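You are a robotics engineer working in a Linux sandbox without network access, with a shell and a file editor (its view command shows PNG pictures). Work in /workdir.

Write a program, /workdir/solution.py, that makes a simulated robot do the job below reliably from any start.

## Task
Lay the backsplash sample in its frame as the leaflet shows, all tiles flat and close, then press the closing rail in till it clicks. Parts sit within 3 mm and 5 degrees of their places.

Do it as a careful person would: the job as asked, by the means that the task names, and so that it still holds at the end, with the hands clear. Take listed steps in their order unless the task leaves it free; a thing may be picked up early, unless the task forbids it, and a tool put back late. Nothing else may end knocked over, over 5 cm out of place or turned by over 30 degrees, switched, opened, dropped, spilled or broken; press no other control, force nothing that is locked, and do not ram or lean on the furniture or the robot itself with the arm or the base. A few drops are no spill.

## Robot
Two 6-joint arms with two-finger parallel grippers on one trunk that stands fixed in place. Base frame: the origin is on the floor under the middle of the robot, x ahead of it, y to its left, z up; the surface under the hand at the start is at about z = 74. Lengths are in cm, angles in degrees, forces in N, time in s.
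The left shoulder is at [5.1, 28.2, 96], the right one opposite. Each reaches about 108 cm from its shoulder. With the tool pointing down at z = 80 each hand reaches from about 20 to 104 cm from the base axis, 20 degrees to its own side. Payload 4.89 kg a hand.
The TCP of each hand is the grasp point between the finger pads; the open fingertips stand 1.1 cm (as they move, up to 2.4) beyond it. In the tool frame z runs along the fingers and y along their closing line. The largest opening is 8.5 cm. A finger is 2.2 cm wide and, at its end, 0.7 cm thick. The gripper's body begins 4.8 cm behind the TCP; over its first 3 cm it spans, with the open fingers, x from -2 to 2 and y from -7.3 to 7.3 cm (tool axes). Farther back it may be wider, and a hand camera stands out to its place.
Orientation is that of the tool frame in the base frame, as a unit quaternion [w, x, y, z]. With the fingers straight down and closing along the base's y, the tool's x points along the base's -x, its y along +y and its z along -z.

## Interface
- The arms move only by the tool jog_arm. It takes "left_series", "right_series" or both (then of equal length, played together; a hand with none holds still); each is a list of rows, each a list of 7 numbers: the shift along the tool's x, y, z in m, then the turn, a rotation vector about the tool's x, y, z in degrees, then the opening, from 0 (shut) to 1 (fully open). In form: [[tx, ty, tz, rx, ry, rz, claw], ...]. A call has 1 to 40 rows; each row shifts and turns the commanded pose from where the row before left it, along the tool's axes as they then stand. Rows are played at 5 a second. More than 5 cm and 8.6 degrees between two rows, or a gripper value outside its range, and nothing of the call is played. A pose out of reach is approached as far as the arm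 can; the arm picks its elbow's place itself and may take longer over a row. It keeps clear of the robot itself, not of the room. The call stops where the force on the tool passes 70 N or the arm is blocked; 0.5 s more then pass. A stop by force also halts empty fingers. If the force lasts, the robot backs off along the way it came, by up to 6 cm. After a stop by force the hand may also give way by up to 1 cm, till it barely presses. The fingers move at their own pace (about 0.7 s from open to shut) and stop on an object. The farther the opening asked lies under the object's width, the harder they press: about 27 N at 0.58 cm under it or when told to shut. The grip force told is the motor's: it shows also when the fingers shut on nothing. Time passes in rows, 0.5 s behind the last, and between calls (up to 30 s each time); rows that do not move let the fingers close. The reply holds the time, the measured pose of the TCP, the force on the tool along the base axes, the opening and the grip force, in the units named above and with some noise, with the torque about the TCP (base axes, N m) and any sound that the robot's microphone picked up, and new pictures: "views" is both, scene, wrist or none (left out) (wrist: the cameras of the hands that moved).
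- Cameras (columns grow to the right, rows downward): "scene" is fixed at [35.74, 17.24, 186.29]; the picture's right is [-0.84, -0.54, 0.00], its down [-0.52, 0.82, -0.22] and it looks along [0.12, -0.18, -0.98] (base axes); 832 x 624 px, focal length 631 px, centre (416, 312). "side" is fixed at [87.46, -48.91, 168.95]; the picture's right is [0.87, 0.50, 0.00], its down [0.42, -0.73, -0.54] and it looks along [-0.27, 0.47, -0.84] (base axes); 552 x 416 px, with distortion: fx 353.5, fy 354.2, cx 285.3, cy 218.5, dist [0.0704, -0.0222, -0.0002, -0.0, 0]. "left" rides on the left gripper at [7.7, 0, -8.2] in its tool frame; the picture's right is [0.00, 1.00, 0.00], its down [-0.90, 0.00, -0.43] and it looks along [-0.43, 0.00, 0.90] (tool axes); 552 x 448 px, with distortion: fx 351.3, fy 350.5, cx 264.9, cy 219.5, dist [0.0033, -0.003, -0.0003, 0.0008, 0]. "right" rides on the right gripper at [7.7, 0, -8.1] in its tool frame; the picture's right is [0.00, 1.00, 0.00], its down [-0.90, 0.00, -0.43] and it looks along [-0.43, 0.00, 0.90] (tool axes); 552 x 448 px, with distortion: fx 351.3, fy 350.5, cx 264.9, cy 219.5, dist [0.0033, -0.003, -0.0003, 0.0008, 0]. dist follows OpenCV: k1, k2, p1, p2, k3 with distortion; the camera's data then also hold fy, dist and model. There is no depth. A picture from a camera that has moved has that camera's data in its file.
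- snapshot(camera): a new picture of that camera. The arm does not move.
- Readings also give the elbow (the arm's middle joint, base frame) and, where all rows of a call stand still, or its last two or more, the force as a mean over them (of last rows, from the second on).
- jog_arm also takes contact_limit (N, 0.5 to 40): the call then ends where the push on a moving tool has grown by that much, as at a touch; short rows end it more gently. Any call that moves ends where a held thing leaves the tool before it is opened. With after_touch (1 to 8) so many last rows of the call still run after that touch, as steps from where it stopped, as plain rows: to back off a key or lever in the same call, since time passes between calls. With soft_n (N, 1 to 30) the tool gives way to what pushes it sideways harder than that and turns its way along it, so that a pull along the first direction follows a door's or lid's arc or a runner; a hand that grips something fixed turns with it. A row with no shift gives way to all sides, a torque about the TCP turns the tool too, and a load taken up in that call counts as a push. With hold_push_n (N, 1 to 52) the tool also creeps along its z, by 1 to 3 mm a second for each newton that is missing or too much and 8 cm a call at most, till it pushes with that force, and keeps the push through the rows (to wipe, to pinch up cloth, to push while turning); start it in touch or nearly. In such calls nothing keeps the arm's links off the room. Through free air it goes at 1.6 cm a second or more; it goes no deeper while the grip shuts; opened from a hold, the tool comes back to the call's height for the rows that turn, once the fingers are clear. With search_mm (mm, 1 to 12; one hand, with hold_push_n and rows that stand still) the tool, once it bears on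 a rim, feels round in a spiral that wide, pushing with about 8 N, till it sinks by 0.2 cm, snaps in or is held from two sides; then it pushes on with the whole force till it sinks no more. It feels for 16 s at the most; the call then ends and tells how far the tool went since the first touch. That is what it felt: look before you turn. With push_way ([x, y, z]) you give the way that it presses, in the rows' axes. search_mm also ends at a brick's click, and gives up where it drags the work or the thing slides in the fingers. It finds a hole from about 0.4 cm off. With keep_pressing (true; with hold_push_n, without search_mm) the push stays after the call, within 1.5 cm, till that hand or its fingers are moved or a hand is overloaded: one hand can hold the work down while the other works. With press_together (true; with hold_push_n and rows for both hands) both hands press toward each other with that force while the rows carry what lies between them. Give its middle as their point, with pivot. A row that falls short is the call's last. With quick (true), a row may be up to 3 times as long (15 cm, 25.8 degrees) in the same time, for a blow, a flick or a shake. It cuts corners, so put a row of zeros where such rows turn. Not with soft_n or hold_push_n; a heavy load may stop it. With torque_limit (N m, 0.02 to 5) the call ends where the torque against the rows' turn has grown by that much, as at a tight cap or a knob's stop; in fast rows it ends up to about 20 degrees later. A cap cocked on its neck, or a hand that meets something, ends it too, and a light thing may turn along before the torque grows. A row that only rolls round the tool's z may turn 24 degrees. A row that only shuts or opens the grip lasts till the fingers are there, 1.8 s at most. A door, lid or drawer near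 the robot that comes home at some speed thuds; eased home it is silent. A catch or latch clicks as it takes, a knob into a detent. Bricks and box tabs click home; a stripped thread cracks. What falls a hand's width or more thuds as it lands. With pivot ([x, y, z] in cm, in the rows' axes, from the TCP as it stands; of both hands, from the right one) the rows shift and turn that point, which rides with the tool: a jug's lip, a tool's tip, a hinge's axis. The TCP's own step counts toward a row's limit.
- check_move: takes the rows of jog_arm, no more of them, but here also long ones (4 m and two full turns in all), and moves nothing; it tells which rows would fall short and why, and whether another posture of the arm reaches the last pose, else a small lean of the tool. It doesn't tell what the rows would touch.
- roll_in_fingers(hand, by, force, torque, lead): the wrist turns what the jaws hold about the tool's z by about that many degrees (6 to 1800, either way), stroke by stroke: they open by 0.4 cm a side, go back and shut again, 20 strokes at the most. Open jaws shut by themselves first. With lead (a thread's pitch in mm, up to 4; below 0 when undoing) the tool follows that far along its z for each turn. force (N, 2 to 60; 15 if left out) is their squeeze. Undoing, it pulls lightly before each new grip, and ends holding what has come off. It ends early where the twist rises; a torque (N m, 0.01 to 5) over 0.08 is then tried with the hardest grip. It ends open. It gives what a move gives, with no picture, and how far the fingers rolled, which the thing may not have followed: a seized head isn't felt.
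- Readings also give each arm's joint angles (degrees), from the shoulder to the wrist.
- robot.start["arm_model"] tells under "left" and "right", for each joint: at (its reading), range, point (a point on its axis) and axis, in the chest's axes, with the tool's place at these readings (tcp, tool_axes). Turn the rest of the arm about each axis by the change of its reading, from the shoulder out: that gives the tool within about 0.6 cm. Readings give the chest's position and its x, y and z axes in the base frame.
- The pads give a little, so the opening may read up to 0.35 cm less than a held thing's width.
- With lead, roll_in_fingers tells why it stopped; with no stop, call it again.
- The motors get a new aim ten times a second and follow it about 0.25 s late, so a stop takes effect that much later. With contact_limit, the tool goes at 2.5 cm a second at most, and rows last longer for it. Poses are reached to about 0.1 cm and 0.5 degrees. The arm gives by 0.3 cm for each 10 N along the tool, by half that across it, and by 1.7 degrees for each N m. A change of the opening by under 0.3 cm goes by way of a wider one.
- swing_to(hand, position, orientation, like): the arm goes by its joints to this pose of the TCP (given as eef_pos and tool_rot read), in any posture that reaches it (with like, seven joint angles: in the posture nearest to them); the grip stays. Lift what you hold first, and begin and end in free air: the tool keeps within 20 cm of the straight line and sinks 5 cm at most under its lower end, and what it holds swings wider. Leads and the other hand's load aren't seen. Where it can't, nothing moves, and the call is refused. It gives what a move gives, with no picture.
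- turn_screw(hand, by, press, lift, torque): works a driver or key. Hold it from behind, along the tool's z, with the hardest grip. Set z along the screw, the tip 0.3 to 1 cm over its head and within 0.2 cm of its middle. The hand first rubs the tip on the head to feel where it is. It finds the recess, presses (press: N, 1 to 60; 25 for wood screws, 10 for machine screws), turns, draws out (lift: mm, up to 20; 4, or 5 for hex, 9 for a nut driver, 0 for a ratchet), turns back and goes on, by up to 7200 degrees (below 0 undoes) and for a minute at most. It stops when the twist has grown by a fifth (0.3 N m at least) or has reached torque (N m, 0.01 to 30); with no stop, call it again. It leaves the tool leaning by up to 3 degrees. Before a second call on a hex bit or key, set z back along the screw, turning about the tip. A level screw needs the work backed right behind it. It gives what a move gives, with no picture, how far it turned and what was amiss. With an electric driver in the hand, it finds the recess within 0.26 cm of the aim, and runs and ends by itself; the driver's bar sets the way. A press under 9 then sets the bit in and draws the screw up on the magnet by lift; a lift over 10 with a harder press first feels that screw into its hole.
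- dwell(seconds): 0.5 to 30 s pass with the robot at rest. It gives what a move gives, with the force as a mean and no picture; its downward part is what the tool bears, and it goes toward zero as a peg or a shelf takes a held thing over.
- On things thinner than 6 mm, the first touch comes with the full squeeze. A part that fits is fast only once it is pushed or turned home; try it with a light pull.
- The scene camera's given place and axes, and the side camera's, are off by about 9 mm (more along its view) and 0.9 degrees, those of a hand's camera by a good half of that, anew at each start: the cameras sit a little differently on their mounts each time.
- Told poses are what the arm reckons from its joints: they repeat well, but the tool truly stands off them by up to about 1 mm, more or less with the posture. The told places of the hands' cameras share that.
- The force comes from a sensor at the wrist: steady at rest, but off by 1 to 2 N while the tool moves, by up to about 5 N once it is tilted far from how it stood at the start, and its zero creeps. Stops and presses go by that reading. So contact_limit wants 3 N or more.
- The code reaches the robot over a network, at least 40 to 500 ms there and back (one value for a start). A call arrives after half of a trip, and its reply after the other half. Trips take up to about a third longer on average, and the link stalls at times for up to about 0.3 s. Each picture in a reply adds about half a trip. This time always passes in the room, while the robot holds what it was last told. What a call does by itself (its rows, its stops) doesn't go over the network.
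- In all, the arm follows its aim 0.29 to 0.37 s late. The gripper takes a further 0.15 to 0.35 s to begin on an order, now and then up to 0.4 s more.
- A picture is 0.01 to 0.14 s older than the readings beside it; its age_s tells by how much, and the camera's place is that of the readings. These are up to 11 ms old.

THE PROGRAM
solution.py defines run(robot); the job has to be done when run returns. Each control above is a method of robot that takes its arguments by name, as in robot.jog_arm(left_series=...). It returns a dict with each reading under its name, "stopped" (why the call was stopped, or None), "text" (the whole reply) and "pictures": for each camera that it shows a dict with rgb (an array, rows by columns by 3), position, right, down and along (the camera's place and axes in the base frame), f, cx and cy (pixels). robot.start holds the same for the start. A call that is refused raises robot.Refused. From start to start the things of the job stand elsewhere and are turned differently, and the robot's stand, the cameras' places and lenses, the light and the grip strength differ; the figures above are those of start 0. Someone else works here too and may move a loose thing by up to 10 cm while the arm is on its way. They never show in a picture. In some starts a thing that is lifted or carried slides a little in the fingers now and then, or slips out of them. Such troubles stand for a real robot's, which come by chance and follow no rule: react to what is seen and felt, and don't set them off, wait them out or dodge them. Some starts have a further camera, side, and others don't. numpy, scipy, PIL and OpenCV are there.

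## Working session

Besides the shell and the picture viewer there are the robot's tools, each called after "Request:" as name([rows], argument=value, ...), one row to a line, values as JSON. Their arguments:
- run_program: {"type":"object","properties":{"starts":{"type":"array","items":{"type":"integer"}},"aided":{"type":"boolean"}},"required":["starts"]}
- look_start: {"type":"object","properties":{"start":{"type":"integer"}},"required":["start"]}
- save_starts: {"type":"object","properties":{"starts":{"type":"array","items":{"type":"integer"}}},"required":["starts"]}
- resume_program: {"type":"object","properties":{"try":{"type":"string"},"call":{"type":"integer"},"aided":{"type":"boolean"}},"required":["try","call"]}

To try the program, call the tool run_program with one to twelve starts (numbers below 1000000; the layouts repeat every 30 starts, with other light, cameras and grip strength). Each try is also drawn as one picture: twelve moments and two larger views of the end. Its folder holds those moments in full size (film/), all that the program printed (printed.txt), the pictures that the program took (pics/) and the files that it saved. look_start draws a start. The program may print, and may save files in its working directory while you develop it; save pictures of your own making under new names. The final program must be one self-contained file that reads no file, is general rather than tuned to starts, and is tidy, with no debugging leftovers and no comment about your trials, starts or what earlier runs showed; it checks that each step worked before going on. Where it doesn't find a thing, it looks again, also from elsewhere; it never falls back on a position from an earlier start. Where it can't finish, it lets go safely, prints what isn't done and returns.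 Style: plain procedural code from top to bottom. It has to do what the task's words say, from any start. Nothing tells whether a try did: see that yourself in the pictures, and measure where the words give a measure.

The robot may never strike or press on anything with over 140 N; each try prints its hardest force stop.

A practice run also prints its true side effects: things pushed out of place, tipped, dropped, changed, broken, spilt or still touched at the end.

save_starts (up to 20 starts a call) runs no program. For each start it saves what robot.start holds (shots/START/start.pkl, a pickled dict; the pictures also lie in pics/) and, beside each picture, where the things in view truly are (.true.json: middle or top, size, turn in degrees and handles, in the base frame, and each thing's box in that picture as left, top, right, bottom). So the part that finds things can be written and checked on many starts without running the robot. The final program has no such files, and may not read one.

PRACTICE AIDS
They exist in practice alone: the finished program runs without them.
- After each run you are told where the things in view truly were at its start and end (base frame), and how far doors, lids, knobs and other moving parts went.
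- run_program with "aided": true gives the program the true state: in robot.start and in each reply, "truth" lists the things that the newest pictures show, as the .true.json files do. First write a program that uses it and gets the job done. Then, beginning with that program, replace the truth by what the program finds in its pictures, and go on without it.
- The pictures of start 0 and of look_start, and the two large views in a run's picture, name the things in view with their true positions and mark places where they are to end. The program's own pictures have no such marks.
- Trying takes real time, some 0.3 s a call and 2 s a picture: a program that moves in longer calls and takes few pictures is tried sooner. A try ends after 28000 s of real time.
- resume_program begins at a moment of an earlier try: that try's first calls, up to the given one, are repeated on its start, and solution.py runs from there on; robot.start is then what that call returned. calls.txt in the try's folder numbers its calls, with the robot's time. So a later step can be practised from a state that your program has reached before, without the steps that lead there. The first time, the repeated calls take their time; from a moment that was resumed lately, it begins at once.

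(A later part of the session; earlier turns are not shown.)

View /workdir/pics/leaf.png

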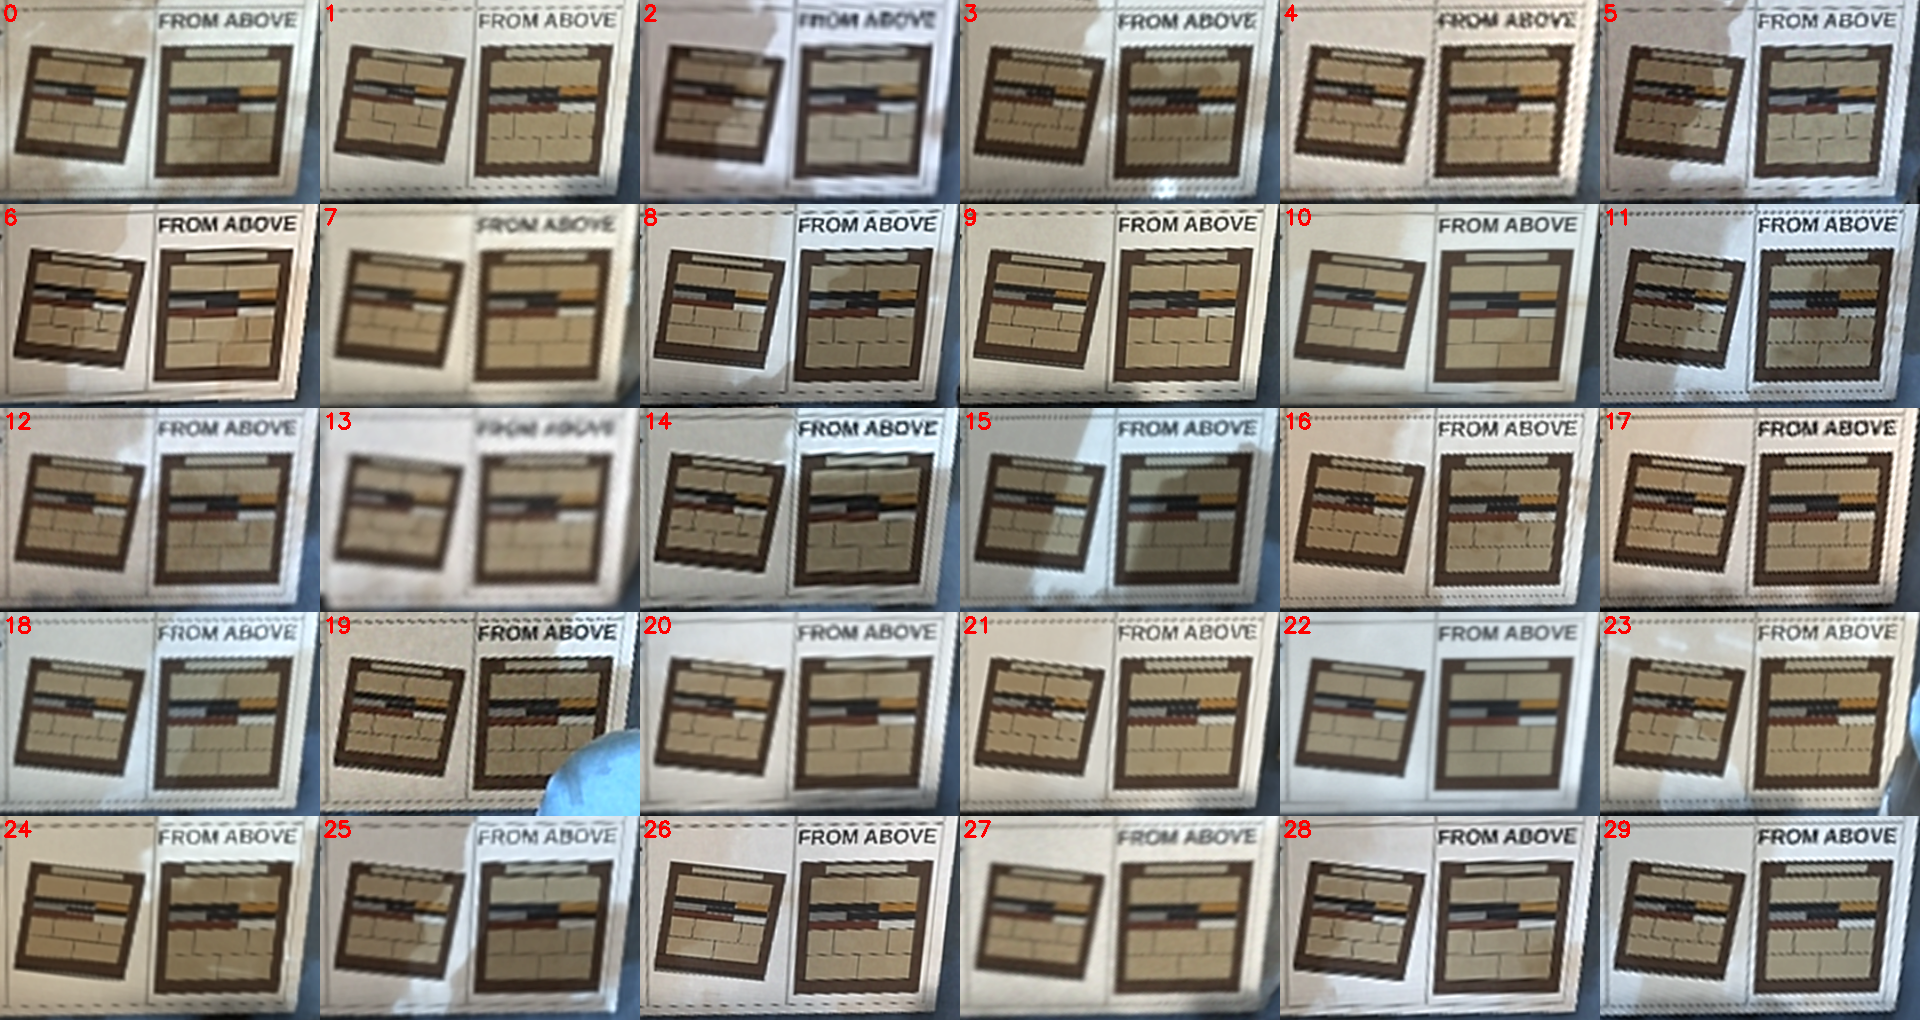

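```bash
cd /workdir; df -h . | tail -1; cat runs/004_start22/calls.txt | head -8; python3 -c "
import pickle,cv2,numpy as np
r=pickle.load(open('runs/004_start22/r1.pkl','rb'))
print(r.keys()); print(np.abs(r['pictures']['right']['rgb'][:,:,::-1].astype(int)-cv2.imread('runs/004_start22/pics/002_right.png')).max())
print({k:v for k,v in r['pictures']['right'].items() if k!='rgb'})
print(r['truth'][:2])
"; pip list 2>/dev/null | head -40
cat > devlib.py <<'E'
import numpy as np, pickle
from scipy.spatial.transform import Rotation as Rot

def rot_of(q): return Rot.from_quat([q[1],q[2],q[3],q[0]]).as_matrix()
def down(yaw, pitch=0, roll=0):
    return Rot.from_euler('z',yaw,degrees=True).as_matrix() @ Rot.from_euler('y',-pitch,degrees=True).as_matrix() @ Rot.from_euler('x',roll,degrees=True).as_matrix() @ np.diag([-1.,1,-1])
def rows_to(p0,R0,p1,R1,claw,step=4.5):
    rv=Rot.from_matrix(R0.T@R1).as_rotvec()
    n=int(max(1,np.ceil(np.linalg.norm(p1-p0)/step),np.ceil(np.degrees(np.linalg.norm(rv))/8)))
    rows=[];R=R0
    for i in range(n):
        rows.append(list(R.T@(p1-p0)/n/100)+list(np.degrees(rv)/n)+[claw])
        R=R@Rot.from_rotvec(rv/n).as_matrix()
    return [[float(v) for v in r] for r in rows]
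S={'log':[]}
def go(robot,hand,p,R,claw=1,shot=False,step=4.5,still=2,tag='',**kw):
    st=S.setdefault('st',robot.start)
    rows=rows_to(np.array(st[hand+'_eef_pos']),rot_of(st[hand+'_tool_rot']),np.array(p,float),R,claw,step)
    st=robot.jog_arm(**{hand+'_series':rows+[[0,0,0,0,0,0,claw]]*still},views='wrist' if shot else 'none',**kw)
    S['st']=st; st['tag']=tag; st['goal']=(p,R); S['log'].append(st)
    print(len(S['log'])-1,tag,st['t'],'goal',np.round(p,2),'at',st[hand+'_eef_pos'],st[hand+'_tool_rot'],'F',st[hand+'_wrist_force'],st.get(hand+'_mean force'),'w',st[hand+'_width'],st[hand+'_grip_force'],'stop',st['stopped'],[ (k,v) for k,v in st.items() if 'sound' in k or 'heard' in k])
    return st
def dump(): pickle.dump(S['log'],open('log.pkl','wb'))
E
cat > exp.py <<'E'
def run(robot):
    g=lambda *a,**k: go(robot,*a,**k)
    g('left',[55,45,105],down(0))
    c=np.array([64.6,-4.8])
    h='right'
    for yaw,z,back,pitch in [(0,100,3,0),(0,90,-3,0),(0,88,12,0),(45,95,0,0),(90,95,0,0),(90,87,8,0),(90,87,-4,0),(140,97,3,0),(90,100,3,-20),(0,100,3,-20),(-45,95,0,0),(-90,95,0,0),(-90,87,8,0),(-90,87,-4,0),(-140,97,3,0),(-90,90,8,25),(0,90,10,25)]:
        d=np.array([np.cos(np.radians(yaw)),np.sin(np.radians(yaw))])
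        g(h,[*(c-back*d),z],down(yaw,pitch),shot=True,tag='frame')
    # table touches at a free spot
    for w in (1,.85,.7,.6,.45,.3,.19,0):
        g(h,[37,-28,80],down(0),w,still=5,shot=True,tag='fingers')
        g(h,[37,-28,74.5],down(0),w,step=.15,still=0,contact_limit=4,tag='touch')
        st=robot.dwell(seconds=1); print('   dwell',st[h+'_eef_pos'],st[h+'_wrist_force'],st[h+'_width']); S['st']=st
    g(h,[37,-28,84],down(0),0)
    g(h,[64.6,-4.8,82],down(0),0)
    g(h,[64.6,-4.8,76],down(0),0,step=.15,still=0,contact_limit=4,tag='floor')
    st=robot.dwell(seconds=1); print('   dwell',st[h+'_eef_pos'],st[h+'_wrist_force']); S['st']=st
    g(h,[64.6,-4.8,82],down(0),0)
    g(h,[64.6,-15.8,82],down(0),0)
    g(h,[64.6,-15.8,77],down(0),0,step=.15,still=0,contact_limit=4,tag='wall top')
    st=robot.dwell(seconds=1); print('   dwell',st[h+'_eef_pos'],st[h+'_wrist_force']); S['st']=st
    g(h,[64.6,-15.8,82],down(0),0)
    g(h,[64.6,-12,82],down(0),0)
    g(h,[64.6,-12,78.1],down(0),0,shot=True)
    for y in np.arange(-13.6,-15.2,-.1):
        g(h,[64.6,y,78.1],down(0),0,still=3,tag='push')
    g(h,[64.6,-12,78.1],down(0),0,shot=True)
    g(h,[62,-4.8,98],down(0),1,shot=True)
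    dump()
E
cat devlib.py exp.py > solution.py
```

```text
/dev/vda        252G  1.6G   80G   2% /
1 2.4 s jog_arm
2 4.7 s jog_arm
3 6.8 s jog_arm
4 9.2 s jog_arm
5 11.7 s jog_arm
6 13.4 s jog_arm
7 15.4 s jog_arm
8 17.7 s jog_arm
dict_keys(['stopped', 'text', 't', 'left_eef_pos', 'left_tool_rot', 'left_wrist_force', 'left_mean force', 'left_wrist_torque', 'left_width', 'left_grip_force', 'left_joint angles', 'left_elbow', 'right_eef_pos', 'right_tool_rot', 'right_wrist_force', 'right_mean force', 'right_wrist_torque', 'right_width', 'right_grip_force', 'right_joint angles', 'right_elbow', "right joints allow a turn about the tool's z of", 'chest position', 'chest axes', 'truth', 'pictures'])
0
{'position': array([ 56.03,  -3.44, 113.02]), 'right': array([0.0014, 1.    , 0.001 ]), 'down': array([ 0.7054, -0.0016,  0.7088]), 'along': array([ 7.088e-01, -2.000e-04, -7.054e-01]), 'f': 351.3, 'cx': 264.9, 'cy': 219.5, 'fy': 350.5, 'dist': array([ 0.0033, -0.003 , -0.0003,  0.0008,  0.    ]), 'model': 'radial', 'age_s': 0.093}
[{'name': 'sample frame', 'centre': [64.6, -4.8, 75.3], 'size': [24.0, 25.8, 2.7], 'yaw': -90.0, 'tilt': 0, 'foot_top_z': [74.0, 76.7]}, {'name': 'stone tile', 'centre': [62.9, 21.7, 74.6], 'size': [10.0, 5.0, 1.2], 'yaw': -87.0, 'tilt': 0, 'foot_top_z': [74.0, 75.2]}]
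```

Request:
run_program(starts=[22], aided=true)

```text
start 22: the program crashed; ended at 134 s after 45 calls; force stops 0; side effects: none; picture: runs/005_start22/film.png
truly, at the start (base frame, cm): sample frame middle [64.6, -4.8, 75.3], turned -90.0 degrees; stone tile middle [62.9, 21.7, 74.6], turned -87.0 degrees; stone tile middle [47.6, 25.9, 74.6], turned 57.0 degrees; black strip middle [63.7, -25.8, 74.6], turned 85.0 degrees; amber strip middle [44.8, -13.0, 74.6], turned -119.0 degrees; slate strip middle [66.3, -43.8, 74.6], turned -51.0 degrees; black strip middle [87.9, -35.4, 74.6], turned 138.0 degrees; copper strip middle [51.0, -21.6, 74.6], turned 2.0 degrees; pearl strip middle [52.3, -29.5, 74.6], turned 23.0 degrees; square stone tile middle [73.8, 23.2, 74.6], turned -138.0 degrees; stone tile middle [82.0, 33.0, 74.6], turned -26.0 degrees; square stone tile middle [70.3, -22.7, 74.6], turned -116.0 degrees; stone tile middle [65.3, 40.6, 74.6], turned -69.0 degrees; stone tile middle [44.7, 6.2, 74.6], turned -114.0 degrees; closing rail middle [77.6, -31.7, 75.9], turned -90.0 degrees; leaflet middle [92.6, -3.4, 87.3], turned -89.0 degrees
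truly, at the end (base frame, cm): sample frame middle [64.6, -4.8, 75.3], turned -90.0 degrees; stone tile middle [62.9, 21.7, 74.6], turned -87.0 degrees; stone tile middle [47.6, 25.9, 74.6], turned 57.0 degrees; black strip middle [63.7, -25.8, 74.6], turned 85.0 degrees; amber strip middle [44.8, -13.0, 74.6], turned -119.0 degrees; slate strip middle [66.3, -43.8, 74.6], turned -51.0 degrees; black strip middle [87.9, -35.4, 74.6], turned 138.0 degrees; copper strip middle [51.0, -21.6, 74.6], turned 2.0 degrees; pearl strip middle [52.3, -29.5, 74.6], turned 23.0 degrees; square stone tile middle [73.8, 23.2, 74.6], turned -138.0 degrees; stone tile middle [82.0, 33.0, 74.6], turned -26.0 degrees; square stone tile middle [70.3, -22.7, 74.6], turned -116.0 degrees; stone tile middle [65.3, 40.6, 74.6], turned -69.0 degrees; stone tile middle [44.7, 6.2, 74.6], turned -114.0 degrees; closing rail middle [77.6, -31.7, 75.9], turned -90.0 degrees; leaflet middle [92.6, -3.4, 87.3], turned -89.0 degrees
w 2.56 0.2 stop stopped in row 27 (right hand): the force on the tool changed by as much as was asked; the commanded pose now lies on the row's line, as far along as the tool got []
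   dwell [37.01, -27.94, 76.37] [-0.5, -0.2, 0.3] 2.56
30 fingers 111.6 goal [ 37 -28  80] at [36.96, -28.01, 79.96] [-0.003, 0.0, 1.0, 0.0] F [-0.1, -0.6, -0.3] [-0.59, -0.46, -0.25] w 1.63 0.1 stop None []
31 touch 117.8 goal [ 37.  -28.   74.5] at [36.99, -27.98, 76.38] [-0.003, 0.0, 1.0, 0.0] F [-0.1, -0.3, 0.8] None w 1.63 0.1 stop stopped in row 27 (right hand): the force on the tool changed by as much as was asked; the commanded pose now lies on the row's line, as far along as the tool got []
   dwell [36.99, -27.98, 76.38] [-0.4, -0.4, 0.3] 1.63
32 fingers 121.6 goal [ 37 -28  80] at [36.93, -28.05, 80.02] [0.003, 0.0, 1.0, 0.002] F [-0.2, -0.5, -0.8] [-0.63, -0.63, -0.34] w 0.0 21.1 stop None []
33 touch 127.7 goal [ 37.  -28.   74.5] at [37.01, -28.05, 76.36] [0.002, 0.0, 1.0, -0.002] F [0.2, -0.2, 0.4] None w 0.0 20.5 stop stopped in row 27 (right hand): the force on the tool changed by as much as was asked; the commanded pose now lies on the row's line, as far along as the tool got []
   dwell [37.0, -28.05, 76.36] [-0.4, 0.1, 0.5] 0.0
34  131.0 goal [ 37 -28  84] at [36.95, -28.01, 84.0] [-0.002, 0.0, 1.0, 0.0] F [-0.2, -0.4, -0.9] [-1.03, -0.59, 0.05] w 0.0 20.6 stop None []
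35  134.1 goal [64.6 -4.8 82. ] at [64.63, -4.82, 82.05] [0.001, 0.0, 1.0, -0.002] F [-0.2, -1.0, -0.2] [0.35, -0.35, -0.34] w 0.0 20.5 stop None []
Traceback (most recent call last):
  File "solution.py", line 39, in run
    g(h,[64.6,-4.8,76],down(0),0,step=.15,still=0,contact_limit=4,tag='floor')
    ~^^^^^^^^^^^^^^^^^^^^^^^^^^^^^^^^^^^^^^^^^^^^^^^^^^^^^^^^^^^^^^^^^^^^^^^^^
  File "solution.py", line 25, in <lambda>
    g=lambda *a,**k: go(robot,*a,**k)
                     ~~^^^^^^^^^^^^^^
  File "solution.py", line 19, in go
    st=robot.jog_arm(**{hand+'_series':rows+[[0,0,0,0,0,0,claw]]*still},views='wrist' if shot else 'none',**kw)
Refused: the rows must be a list of 1 to 40 entries
```

```bash
cd /workdir; d=$(ls -d runs/* | tail -1); head -48 $d/printed.txt | cut -c1-200
```

```text
0  2.4 goal [ 55  45 105] at [55.04, 45.02, 105.03] [0.001, 0.0, 1.0, 0.0] F [0.0, 0.0, -0.5] [-0.37, 0.55, 0.05] w 8.51 0.0 stop None []
1 frame 4.5 goal [ 61.6  -4.8 100. ] at [61.63, -4.76, 100.0] [-0.001, 0.0, 1.0, -0.001] F [-0.2, -0.2, 0.0] [0.47, 0.16, -0.21] w 8.51 0.0 stop None []
2 frame 6.4 goal [67.6 -4.8 90. ] at [67.59, -4.84, 90.04] [0.003, 0.0, 1.0, 0.001] F [-0.4, 0.0, -0.2] [0.63, -0.06, -0.26] w 8.51 0.1 stop None []
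3 frame 8.6 goal [52.6 -4.8 88. ] at [52.59, -4.76, 88.09] [-0.001, 0.0, 1.0, 0.003] F [-0.3, -0.2, 0.4] [-0.44, -0.38, -0.03] w 8.51 0.0 stop None []
4 frame 11.1 goal [64.6 -4.8 95. ] at [64.56, -4.8, 94.96] [-0.002, -0.382, 0.924, 0.0] F [-0.2, 0.1, -0.2] [0.01, -0.19, 0.25] w 8.51 0.0 stop None []
5 frame 13.6 goal [64.6 -4.8 95. ] at [64.64, -4.84, 94.97] [0.001, 0.709, -0.705, 0.003] F [0.2, 0.1, -0.2] [0.06, -0.16, 0.02] w 8.51 0.0 stop None []
6 frame 15.6 goal [ 64.6 -12.8  87. ] at [64.6, -12.75, 87.03] [0.003, -0.705, 0.709, 0.002] F [-0.3, 0.0, -0.1] [0.45, -0.34, -0.13] w 8.51 0.0 stop None []
7 frame 17.5 goal [64.6 -0.8 87. ] at [64.55, -0.82, 86.95] [0.003, 0.708, -0.706, -0.001] F [0.2, -0.3, 0.0] [0.22, 0.09, 0.25] w 8.51 0.2 stop None []
8 frame 20.4 goal [66.9  -6.73 97.  ] at [66.81, -6.69, 97.0] [-0.001, 0.94, -0.342, 0.002] F [0.0, 0.1, 0.0] [-0.05, -0.15, -0.12] w 8.51 0.0 stop None []
9 frame 23.1 goal [ 64.6  -7.8 100. ] at [64.66, -7.72, 100.0] [-0.123, -0.696, 0.697, -0.124] F [0.3, 0.2, -0.7] [-0.21, 0.02, -0.41] w 8.51 0.0 stop None []
10 frame 26.8 goal [ 61.6  -4.8 100. ] at [61.62, -4.82, 100.03] [-0.175, 0.002, 0.985, 0.0] F [0.5, -0.3, -1.8] [0.68, 0.11, -1.31] w 8.51 0.1 stop None []
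11 frame 29.6 goal [64.6 -4.8 95. ] at [64.57, -4.85, 94.95] [-0.002, 0.381, 0.925, -0.001] F [-0.3, -0.1, 0.1] [0.08, -0.23, 0.0] w 8.51 0.0 stop None []
12 frame 32.1 goal [64.6 -4.8 95. ] at [64.58, -4.74, 95.02] [0.001, 0.707, 0.707, 0.002] F [0.5, -0.1, 0.2] [0.25, -0.25, -0.06] w 8.51 0.0 stop None []
13 frame 34.0 goal [64.6  3.2 87. ] at [64.69, 3.18, 86.99] [0.001, 0.707, 0.707, 0.0] F [0.0, -0.3, 0.1] [0.52, 0.58, -0.23] w 8.51 0.1 stop None []
14 frame 36.0 goal [64.6 -8.8 87. ] at [64.55, -8.81, 87.03] [0.001, 0.707, 0.707, 0.001] F [-0.1, 0.0, 0.2] [-0.03, -0.7, 0.03] w 8.51 0.1 stop None []
15 frame 38.7 goal [66.9  -2.87 97.  ] at [66.94, -2.8, 96.95] [-0.001, 0.94, 0.34, -0.001] F [0.4, -0.6, -0.1] [0.21, -0.17, -0.08] w 8.51 0.1 stop None []
16 frame 41.5 goal [64.6  3.2 90. ] at [64.57, 3.15, 89.96] [0.153, 0.689, 0.691, -0.154] F [-0.4, -0.2, 0.0] [0.0, -0.11, -0.03] w 8.51 0.0 stop None []
17 frame 45.2 goal [54.6 -4.8 90. ] at [54.59, -4.83, 90.04] [0.218, -0.001, 0.976, 0.0] F [0.2, -0.2, 1.4] [-0.42, -0.09, 1.27] w 8.51 0.0 stop None []
18 fingers 48.5 goal [ 37 -28  80] at [36.93, -27.91, 80.0] [-0.002, 0.0, 1.0, 0.002] F [0.5, 0.2, 0.2] [0.27, -0.38, 0.05] w 8.51 0.1 stop None []
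19 touch 56.3 goal [ 37.  -28.   74.5] at [36.98, -27.95, 75.06] [0.002, 0.0, 1.0, 0.0] F [0.1, 0.3, 1.3] None w 8.51 0.3 stop stopped in row 35 (right hand): the force on the tool changed by as much 
   dwell [36.98, -27.95, 75.06] [-0.3, -0.5, 0.7] 8.51
20 fingers 60.2 goal [ 37 -28  80] at [36.94, -28.02, 80.0] [-0.002, 0.001, 1.0, -0.002] F [0.3, -0.2, -0.5] [-0.2, -0.34, -0.25] w 7.23 0.1 stop None []
21 touch 67.5 goal [ 37.  -28.   74.5] at [37.03, -28.01, 75.52] [0.0, 0.0, 1.0, 0.002] F [0.2, -0.3, 0.8] None w 7.23 0.2 stop stopped in row 33 (right hand): the force on the tool changed by as much
   dwell [37.03, -28.01, 75.52] [0.4, -0.3, 0.5] 7.23
22 fingers 71.2 goal [ 37 -28  80] at [37.0, -27.98, 80.0] [0.002, 0.0, 1.0, -0.002] F [-0.2, -0.3, -0.3] [-0.4, -0.14, -0.15] w 5.92 0.0 stop None []
23 touch 77.9 goal [ 37.  -28.   74.5] at [37.02, -27.97, 75.86] [-0.003, 0.0, 1.0, 0.0] F [0.2, -0.1, 0.8] None w 5.92 0.0 stop stopped in row 30 (right hand): the force on the tool changed by as muc
   dwell [37.01, -27.97, 75.86] [-0.2, 0.1, 0.3] 5.92
24 fingers 81.7 goal [ 37 -28  80] at [36.91, -28.06, 80.02] [0.003, 0.0, 1.0, 0.002] F [0.0, -0.4, -0.9] [-0.42, -0.36, -0.3] w 5.12 0.0 stop None []
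25 touch 88.1 goal [ 37.  -28.   74.5] at [36.96, -28.05, 76.05] [0.001, 0.0, 1.0, -0.002] F [0.4, -0.2, 0.2] None w 5.12 0.1 stop stopped in row 29 (right hand): the force on the tool changed by as m
   dwell [36.96, -28.05, 76.06] [0.1, -0.2, -0.1] 5.12
26 fingers 91.8 goal [ 37 -28  80] at [36.99, -28.03, 79.97] [-0.003, 0.0, 1.0, 0.0] F [-0.3, -0.4, -0.2] [-0.43, -0.23, -0.04] w 3.84 0.1 stop None []
27 touch 98.1 goal [ 37.  -28.   74.5] at [37.02, -28.05, 76.22] [-0.003, 0.0, 1.0, 0.0] F [0.3, 0.0, 0.2] None w 3.84 0.0 stop stopped in row 27 (right hand): the force on the tool changed by as much
   dwell [37.02, -28.05, 76.23] [0.0, 0.0, 0.3] 3.84
28 fingers 101.8 goal [ 37 -28  80] at [36.94, -27.95, 79.99] [0.003, 0.0, 1.0, 0.002] F [-0.2, -0.7, -0.4] [-0.63, -0.43, -0.29] w 2.53 0.0 stop None []
29 touch 107.9 goal [ 37.  -28.   74.5] at [37.01, -27.94, 76.37] [0.002, 0.0, 1.0, -0.002] F [-0.3, -0.2, 0.5] None w 2.56 0.2 stop stopped in row 27 (right hand): the force on the tool changed by as
   dwell [37.01, -27.94, 76.37] [-0.5, -0.2, 0.3] 2.56
30 fingers 111.6 goal [ 37 -28  80] at [36.96, -28.01, 79.96] [-0.003, 0.0, 1.0, 0.0] F [-0.1, -0.6, -0.3] [-0.59, -0.46, -0.25] w 1.63 0.1 stop None []
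31 touch 117.8 goal [ 37.  -28.   74.5] at [36.99, -27.98, 76.38] [-0.003, 0.0, 1.0, 0.0] F [-0.1, -0.3, 0.8] None w 1.63 0.1 stop stopped in row 27 (right hand): the force on the tool changed by as m
   dwell [36.99, -27.98, 76.38] [-0.4, -0.4, 0.3] 1.63
32 fingers 121.6 goal [ 37 -28  80] at [36.93, -28.05, 80.02] [0.003, 0.0, 1.0, 0.002] F [-0.2, -0.5, -0.8] [-0.63, -0.63, -0.34] w 0.0 21.1 stop None []
33 touch 127.7 goal [ 37.  -28.   74.5] at [37.01, -28.05, 76.36] [0.002, 0.0, 1.0, -0.002] F [0.2, -0.2, 0.4] None w 0.0 20.5 stop stopped in row 27 (right hand): the force on the tool changed by as 
   dwell [37.0, -28.05, 76.36] [-0.4, 0.1, 0.5] 0.0
34  131.0 goal [ 37 -28  84] at [36.95, -28.01, 84.0] [-0.002, 0.0, 1.0, 0.0] F [-0.2, -0.4, -0.9] [-1.03, -0.59, 0.05] w 0.0 20.6 stop None []
35  134.1 goal [64.6 -4.8 82. ] at [64.63, -4.82, 82.05] [0.001, 0.0, 1.0, -0.002] F [-0.2, -1.0, -0.2] [0.35, -0.35, -0.34] w 0.0 20.5 stop None []
Traceback (most recent call last):
```

```bash
cd /workdir; cat > exp.py <<'E'
def run(robot):
    g=lambda *a,**k: go(robot,*a,**k)
    h='right'
    def raw(rows,tag,**kw):
        st=robot.jog_arm(right_series=rows,**kw); S['st']=st; S['log'].append(st)
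        print(tag,st['t'],st[h+'_eef_pos'],st[h+'_tool_rot'],st[h+'_wrist_force'],st.get(h+'_mean force'),st[h+'_width'],st['stopped'])
    try:
        g(h,[64.6,-4.8,81],down(0),0)
        for i in range(3): raw([[0,0,0,0,0,0,0]],'zero')
        for i in range(5): raw([[0.0002,0,0,0,0,0,0]],'x.2')
        for i in range(5): raw([[-0.0002,0,0,0,0,0,0]],'x-.2')
        for i in range(2):
            raw([[0,0.02,0,0,0,0,0]],'y20'); raw([[0,-0.02,0,0,0,0,0]],'y-20')
        for i in range(2):
            raw([[0,0,0.02,0,0,0,0]],'z20'); raw([[0,0,-0.02,0,0,0,0]],'z-20')
        for i in range(3): raw([[0,0,0,0,0,0.2,0]],'rz.2')
        g(h,[64.6,-4.8,78.6],down(0),0,still=0)
        g(h,[64.6,-4.8,76.5],down(0),0,step=.15,still=0,contact_limit=4,tag='floor')
        g(h,[64.6,-4.8,82],down(0),0,still=0)
        g(h,[64.6,-15.8,80],down(0),0,still=0)
        g(h,[64.6,-15.8,78],down(0),0,step=.15,still=0,contact_limit=4,tag='wall top')
        g(h,[64.6,-15.8,82],down(0),0,still=0)
        g(h,[64.6,-12,82],down(0),0,still=0)
        g(h,[64.6,-13.6,78.1],down(0),0,shot=True)
        for y in range(12): raw([[0,-0.001,0,0,0,0,0]]+[[0,0,0,0,0,0,0]]*2,'push')
        g(h,[64.6,-12,78.1],down(0),0,shot=True)
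        g(h,[64.6,-12,84],down(0),.8,still=0)
        g(h,[44.7,6.2,84],down(66),.8,shot=True); print(S['st']['truth'][0])
        g(h,[44.7,6.2,76.3],down(66),.8,shot=True)
        g(h,[44.7,6.2,76.3],down(66),0,still=1)
        g(h,[44.7,6.2,81],down(66),0,shot=True)
        g(h,[70.8,-10,81],down(90),0,shot=True)
        g(h,[70.8,-10,79.3],down(90),0,shot=True)
    finally: dump()
E
cat devlib.py exp.py > solution.py
```

```text
(no output)
```

Request:
run_program(starts=[22], aided=true)

```text
start 22: the program ran to its end; ended at 74 s after 53 calls; force stops 0; side effects: bs tile13 is still touched; picture: runs/006_start22/film.png
truly, at the start (base frame, cm): sample frame middle [64.6, -4.8, 75.3], turned -90.0 degrees; stone tile middle [62.9, 21.7, 74.6], turned -87.0 degrees; stone tile middle [47.6, 25.9, 74.6], turned 57.0 degrees; black strip middle [63.7, -25.8, 74.6], turned 85.0 degrees; amber strip middle [44.8, -13.0, 74.6], turned -119.0 degrees; slate strip middle [66.3, -43.8, 74.6], turned -51.0 degrees; black strip middle [87.9, -35.4, 74.6], turned 138.0 degrees; copper strip middle [51.0, -21.6, 74.6], turned 2.0 degrees; pearl strip middle [52.3, -29.5, 74.6], turned 23.0 degrees; square stone tile middle [73.8, 23.2, 74.6], turned -138.0 degrees; stone tile middle [82.0, 33.0, 74.6], turned -26.0 degrees; square stone tile middle [70.3, -22.7, 74.6], turned -116.0 degrees; stone tile middle [65.3, 40.6, 74.6], turned -69.0 degrees; stone tile middle [44.7, 6.2, 74.6], turned -114.0 degrees; closing rail middle [77.6, -31.7, 75.9], turned -90.0 degrees; leaflet middle [92.6, -3.4, 87.3], turned -89.0 degrees
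truly, at the end (base frame, cm): sample frame middle [64.6, -5.2, 75.3], turned -90.0 degrees; stone tile middle [62.9, 21.7, 74.6], turned -87.0 degrees; stone tile middle [47.6, 25.9, 74.6], turned 57.0 degrees; black strip middle [63.7, -25.8, 74.6], turned 85.0 degrees; amber strip middle [44.8, -13.0, 74.6], turned -119.0 degrees; slate strip middle [66.3, -43.8, 74.6], turned -51.0 degrees; black strip middle [87.9, -35.4, 74.6], turned 138.0 degrees; copper strip middle [51.0, -21.6, 74.6], turned 2.0 degrees; pearl strip middle [52.3, -29.5, 74.6], turned 23.0 degrees; square stone tile middle [73.8, 23.2, 74.6], turned -138.0 degrees; stone tile middle [82.0, 33.0, 74.6], turned -26.0 degrees; square stone tile middle [70.3, -22.7, 74.6], turned -116.0 degrees; stone tile middle [65.3, 40.6, 74.6], turned -69.0 degrees; stone tile middle [70.9, -10.1, 77.7], turned -90.0 degrees; closing rail middle [77.6, -31.7, 75.9], turned -90.0 degrees; leaflet middle [92.6, -3.4, 87.3], turned -89.0 degrees
0] [0.4, 0.7, 0.1] [0.11, 0.36, 0.23] 0.0 None
push 43.2 [64.57, -13.68, 78.16] [-0.001, 0.001, 1.0, 0.002] [-1.5, 3.9, 0.5] [-0.99, 3.7, 0.46] 0.0 None
push 44.6 [64.57, -13.69, 78.16] [0.0, 0.0, 1.0, 0.003] [0.5, 6.7, 0.0] [0.36, 6.37, -0.01] 0.0 None
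push 46.1 [64.57, -13.78, 78.21] [0.0, 0.0, 1.0, 0.003] [-0.5, 6.0, 2.0] [-0.42, 6.44, 1.48] 0.0 None
push 47.5 [64.56, -13.82, 78.24] [0.001, 0.0, 1.0, 0.004] [0.8, 7.9, 2.2] [0.79, 8.0, 1.77] 0.0 None
push 49.0 [64.58, -13.91, 78.31] [0.0, 0.0, 1.0, 0.004] [-1.5, 8.2, 2.6] [-1.43, 8.04, 2.62] 0.0 None
push 50.4 [64.58, -13.91, 78.31] [0.0, 0.0, 1.0, 0.004] [-1.9, 9.5, 3.9] [-2.09, 9.75, 3.83] 0.0 None
push 51.8 [64.58, -14.0, 78.31] [0.001, 0.0, 1.0, 0.004] [-1.2, 10.4, 4.7] [-0.83, 10.18, 4.41] 0.0 None
push 53.3 [64.59, -14.08, 78.39] [0.001, -0.001, 1.0, 0.004] [-1.3, 11.3, 6.5] [-1.09, 10.88, 5.58] 0.0 None
push 54.7 [64.58, -14.15, 78.41] [0.001, 0.0, 1.0, 0.004] [-0.5, 11.3, 5.8] [-0.99, 11.19, 6.06] 0.0 None
push 56.1 [64.58, -14.48, 78.46] [0.001, 0.001, 1.0, 0.002] [-0.6, 5.6, 7.1] [-0.51, 5.66, 6.93] 0.0 None
push 57.7 [64.58, -14.59, 78.46] [0.001, 0.001, 1.0, 0.002] [0.2, 5.4, 6.8] [0.1, 5.35, 6.64] 0.0 None
45  59.1 goal [ 64.6 -12.   78.1] at [64.6, -12.19, 77.74] [-0.001, -0.003, 1.0, -0.003] F [0.2, -0.3, 0.8] [0.01, -0.49, 1.16] w 0.0 24.0 stop None []
46  61.2 goal [ 64.6 -12.   84. ] at [64.59, -12.06, 83.99] [0.001, 0.001, 1.0, 0.001] F [0.2, -0.1, -0.1] None w 6.85 0.1 stop None []
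47  64.2 goal [44.7  6.2 84. ] at [44.76, 6.26, 84.0] [-0.003, -0.545, 0.839, 0.001] F [0.0, -0.1, 0.1] [-0.08, -0.05, 0.03] w 6.85 0.0 stop None []
{'name': 'sample frame', 'centre': [64.6, -5.2, 75.3], 'size': [24.0, 25.8, 2.7], 'yaw': -90.0, 'tilt': 0, 'foot_top_z': [74.0, 76.7]}
48  66.0 goal [44.7  6.2 76.3] at [44.68, 6.19, 76.35] [0.001, -0.545, 0.839, 0.0] F [-0.1, -0.3, 0.1] [0.56, 0.2, 0.15] w 6.85 0.0 stop None []
49  68.1 goal [44.7  6.2 76.3] at [44.71, 6.28, 76.28] [0.001, -0.545, 0.839, 0.0] F [-0.1, -0.5, 0.3] None w 4.96 28.7 stop None []
50  69.8 goal [44.7  6.2 81. ] at [44.66, 6.19, 81.03] [0.001, -0.545, 0.839, 0.0] F [-0.2, -0.1, -1.8] [-0.07, -0.36, -1.41] w 4.96 28.6 stop None []
51  72.5 goal [ 70.8 -10.   81. ] at [70.83, -10.15, 80.93] [0.001, -0.705, 0.71, -0.001] F [-0.4, 0.1, -1.6] [0.4, -0.17, -1.48] w 4.96 29.0 stop None []
52  74.0 goal [ 70.8 -10.   79.3] at [70.81, -9.96, 79.32] [-0.001, 0.708, -0.706, 0.0] F [0.2, -0.4, -0.9] [0.21, -0.43, -1.05] w 4.96 28.4 stop None []
```

```bash
cd /workdir; d=$(ls -d runs/* | tail -1); head -34 $d/printed.txt | cut -c1-170
```

```text
0  2.8 goal [64.6 -4.8 81. ] at [64.56, -4.83, 80.95] [0.0, 0.0, 1.0, -0.002] F [-0.1, 0.4, 0.4] [0.62, 0.35, 0.08] w 0.0 23.5 stop None []
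zero 3.9 [64.57, -4.83, 80.96] [0.0, 0.0, 1.0, -0.002] [0.2, -0.2, -0.2] [-0.16, -0.21, 0.1] 0.0 None
zero 4.9 [64.57, -4.83, 80.96] [0.0, 0.0, 1.0, -0.002] [0.2, -0.3, 0.0] [-0.08, -0.19, 0.01] 0.0 None
zero 6.0 [64.57, -4.83, 80.96] [0.0, 0.0, 1.0, -0.002] [0.1, -0.2, 0.0] [-0.03, -0.18, 0.13] 0.0 None
x.2 7.0 [64.57, -4.83, 80.96] [0.0, 0.0, 1.0, -0.002] [-0.1, -0.4, -0.1] None 0.0 None
x.2 8.1 [64.57, -4.83, 80.96] [0.0, 0.0, 1.0, -0.002] [-0.3, -0.3, -0.1] None 0.0 None
x.2 9.1 [64.57, -4.83, 80.96] [0.0, 0.0, 1.0, -0.002] [-0.3, -0.4, -0.1] None 0.0 None
x.2 10.2 [64.57, -4.83, 80.96] [0.0, 0.0, 1.0, -0.002] [-0.1, -0.5, 0.3] None 0.0 None
x.2 11.2 [64.51, -4.8, 80.97] [0.0, 0.0, 1.0, -0.002] [-0.1, -0.2, 0.2] None 0.0 None
x-.2 12.3 [64.51, -4.8, 80.97] [0.0, 0.0, 1.0, -0.002] [-0.2, -0.3, 0.0] None 0.0 None
x-.2 13.3 [64.59, -4.84, 80.97] [0.0, 0.0, 1.0, -0.002] [0.0, -0.2, 0.2] None 0.0 None
x-.2 14.3 [64.59, -4.83, 80.98] [0.0, 0.0, 1.0, -0.002] [-0.1, -0.1, 0.2] None 0.0 None
x-.2 15.4 [64.59, -4.83, 80.98] [0.0, 0.0, 1.0, -0.002] [0.2, 0.1, 0.4] None 0.0 None
x-.2 16.4 [64.59, -4.83, 80.98] [0.0, 0.0, 1.0, -0.002] [-0.2, -0.2, 0.2] None 0.0 None
y20 17.5 [64.58, -2.87, 80.95] [0.0, 0.0, 1.0, -0.002] [0.5, -0.3, -0.2] None 0.0 None
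y-20 18.7 [64.59, -4.88, 80.93] [0.0, 0.0, 1.0, -0.001] [0.0, 0.6, 0.1] None 0.0 None
y20 19.7 [64.59, -2.84, 80.97] [0.0, 0.0, 1.0, -0.002] [0.6, -0.2, -0.4] None 0.0 None
y-20 20.7 [64.58, -4.81, 80.94] [0.0, 0.0, 1.0, -0.001] [0.1, 0.5, 0.3] None 0.0 None
z20 21.8 [64.6, -4.8, 79.0] [0.0, 0.0, 1.0, -0.002] [-0.1, -0.1, -0.1] None 0.0 None
z-20 22.8 [64.56, -4.83, 80.99] [0.0, 0.0, 1.0, -0.002] [-0.4, -0.1, -0.8] None 0.0 None
z20 23.9 [64.57, -4.8, 79.02] [0.0, 0.0, 1.0, -0.002] [0.2, -0.1, 0.0] None 0.0 None
z-20 24.9 [64.57, -4.81, 80.96] [0.0, 0.0, 1.0, -0.002] [0.4, 0.0, -0.5] None 0.0 None
rz.2 26.0 [64.58, -4.81, 80.97] [0.0, 0.0, 1.0, -0.002] [0.0, 0.3, -0.6] None 0.0 None
rz.2 27.0 [64.58, -4.81, 80.97] [0.0, 0.004, 1.0, -0.002] [0.0, -0.1, -0.7] None 0.0 None
rz.2 28.1 [64.58, -4.81, 80.97] [0.0, 0.004, 1.0, -0.002] [0.4, -0.3, -0.6] None 0.0 None
25  29.1 goal [64.6 -4.8 78.6] at [64.59, -4.83, 78.64] [0.001, 0.001, 1.0, 0.002] F [-0.3, -0.2, 0.7] None w 0.0 23.6 stop None []
26 floor 31.7 goal [64.6 -4.8 76.5] at [64.61, -4.82, 77.72] [0.0, 0.001, 1.0, 0.001] F [0.5, -0.2, 1.1] None w 0.0 19.3 stop stopped in row 10 (right hand): the force on
27  32.8 goal [64.6 -4.8 82. ] at [64.57, -4.82, 81.98] [0.0, 0.001, 1.0, 0.001] F [0.0, 0.0, 0.1] None w 0.0 23.5 stop None []
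28  34.2 goal [ 64.6 -15.8  80. ] at [64.65, -15.76, 80.03] [-0.001, -0.003, 1.0, -0.001] F [-0.3, 0.0, 0.2] None w 0.0 23.6 stop None []
29 wall top 36.7 goal [ 64.6 -15.8  78. ] at [64.65, -15.77, 79.03] [-0.001, -0.003, 1.0, -0.003] F [-0.3, 0.0, 0.6] None w 0.0 23.3 stop stopped in row 9 (right hand): t
30  37.7 goal [ 64.6 -15.8  82. ] at [64.61, -15.85, 82.0] [0.001, 0.002, 1.0, 0.002] F [0.3, -0.8, -0.8] None w 0.0 23.4 stop None []
31  38.8 goal [ 64.6 -12.   82. ] at [64.61, -11.99, 81.98] [0.0, 0.001, 1.0, 0.0] F [-0.3, -0.5, -0.3] None w 0.0 23.5 stop None []
32  40.2 goal [ 64.6 -13.6  78.1] at [64.61, -13.6, 78.09] [0.0, 0.002, 1.0, 0.0] F [0.2, -0.3, 0.2] [0.7, -0.28, 0.22] w 0.0 23.5 stop None []
push 41.7 [64.57, -13.68, 78.15] [0.0, 0.001, 1.0, 0.0] [0.4, 0.7, 0.1] [0.11, 0.36, 0.23] 0.0 None
```

```bash
cd /workdir; ls runs/006_start22/pics | tr '\n' ' '; ls runs/005_start22/pics | grep png | tr '\n' ' '; python3 -c "
import cv2,numpy as np,glob
fs=sorted(glob.glob('runs/006_start22/pics/*right.png'))[1:]
f2=sorted(glob.glob('runs/005_start22/pics/*right.png'))[1:]
ims=[cv2.imread(f) for f in [fs[0],fs[3],fs[4],fs[6],f2[20],f2[23]]]
ims=[np.clip(i*1.4,0,255).astype(np.uint8) for i in ims]
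cv2.imwrite('pics/a.png',np.vstack([np.hstack(ims[:3]),np.hstack(ims[3:6])]))
"
```

```text
000_left.json 000_left.png 000_right.json 000_right.png 000_scene.json 000_scene.png 000_side.json 000_side.png 040_right.json 040_right.png 056_right.json 056_right.png 059_right.json 059_right.png 060_right.json 060_right.png 063_right.json 063_right.png 064_right.json 064_right.png 065_right.json 065_right.png 000_left.png 000_right.png 000_scene.png 000_side.png 002_right.png 003_right.png 005_right.png 006_right.png 007_right.png 009_right.png 010_right.png 011_right.png 013_right.png 014_right.png 016_right.png 017_right.png 019_right.png 020_right.png 021_right.png 023_right.png 024_right.png 026_right.png 030_right.png 034_right.png 038_right.png 042_right.png 046_right.png 050_right.png 054_right.png 
```

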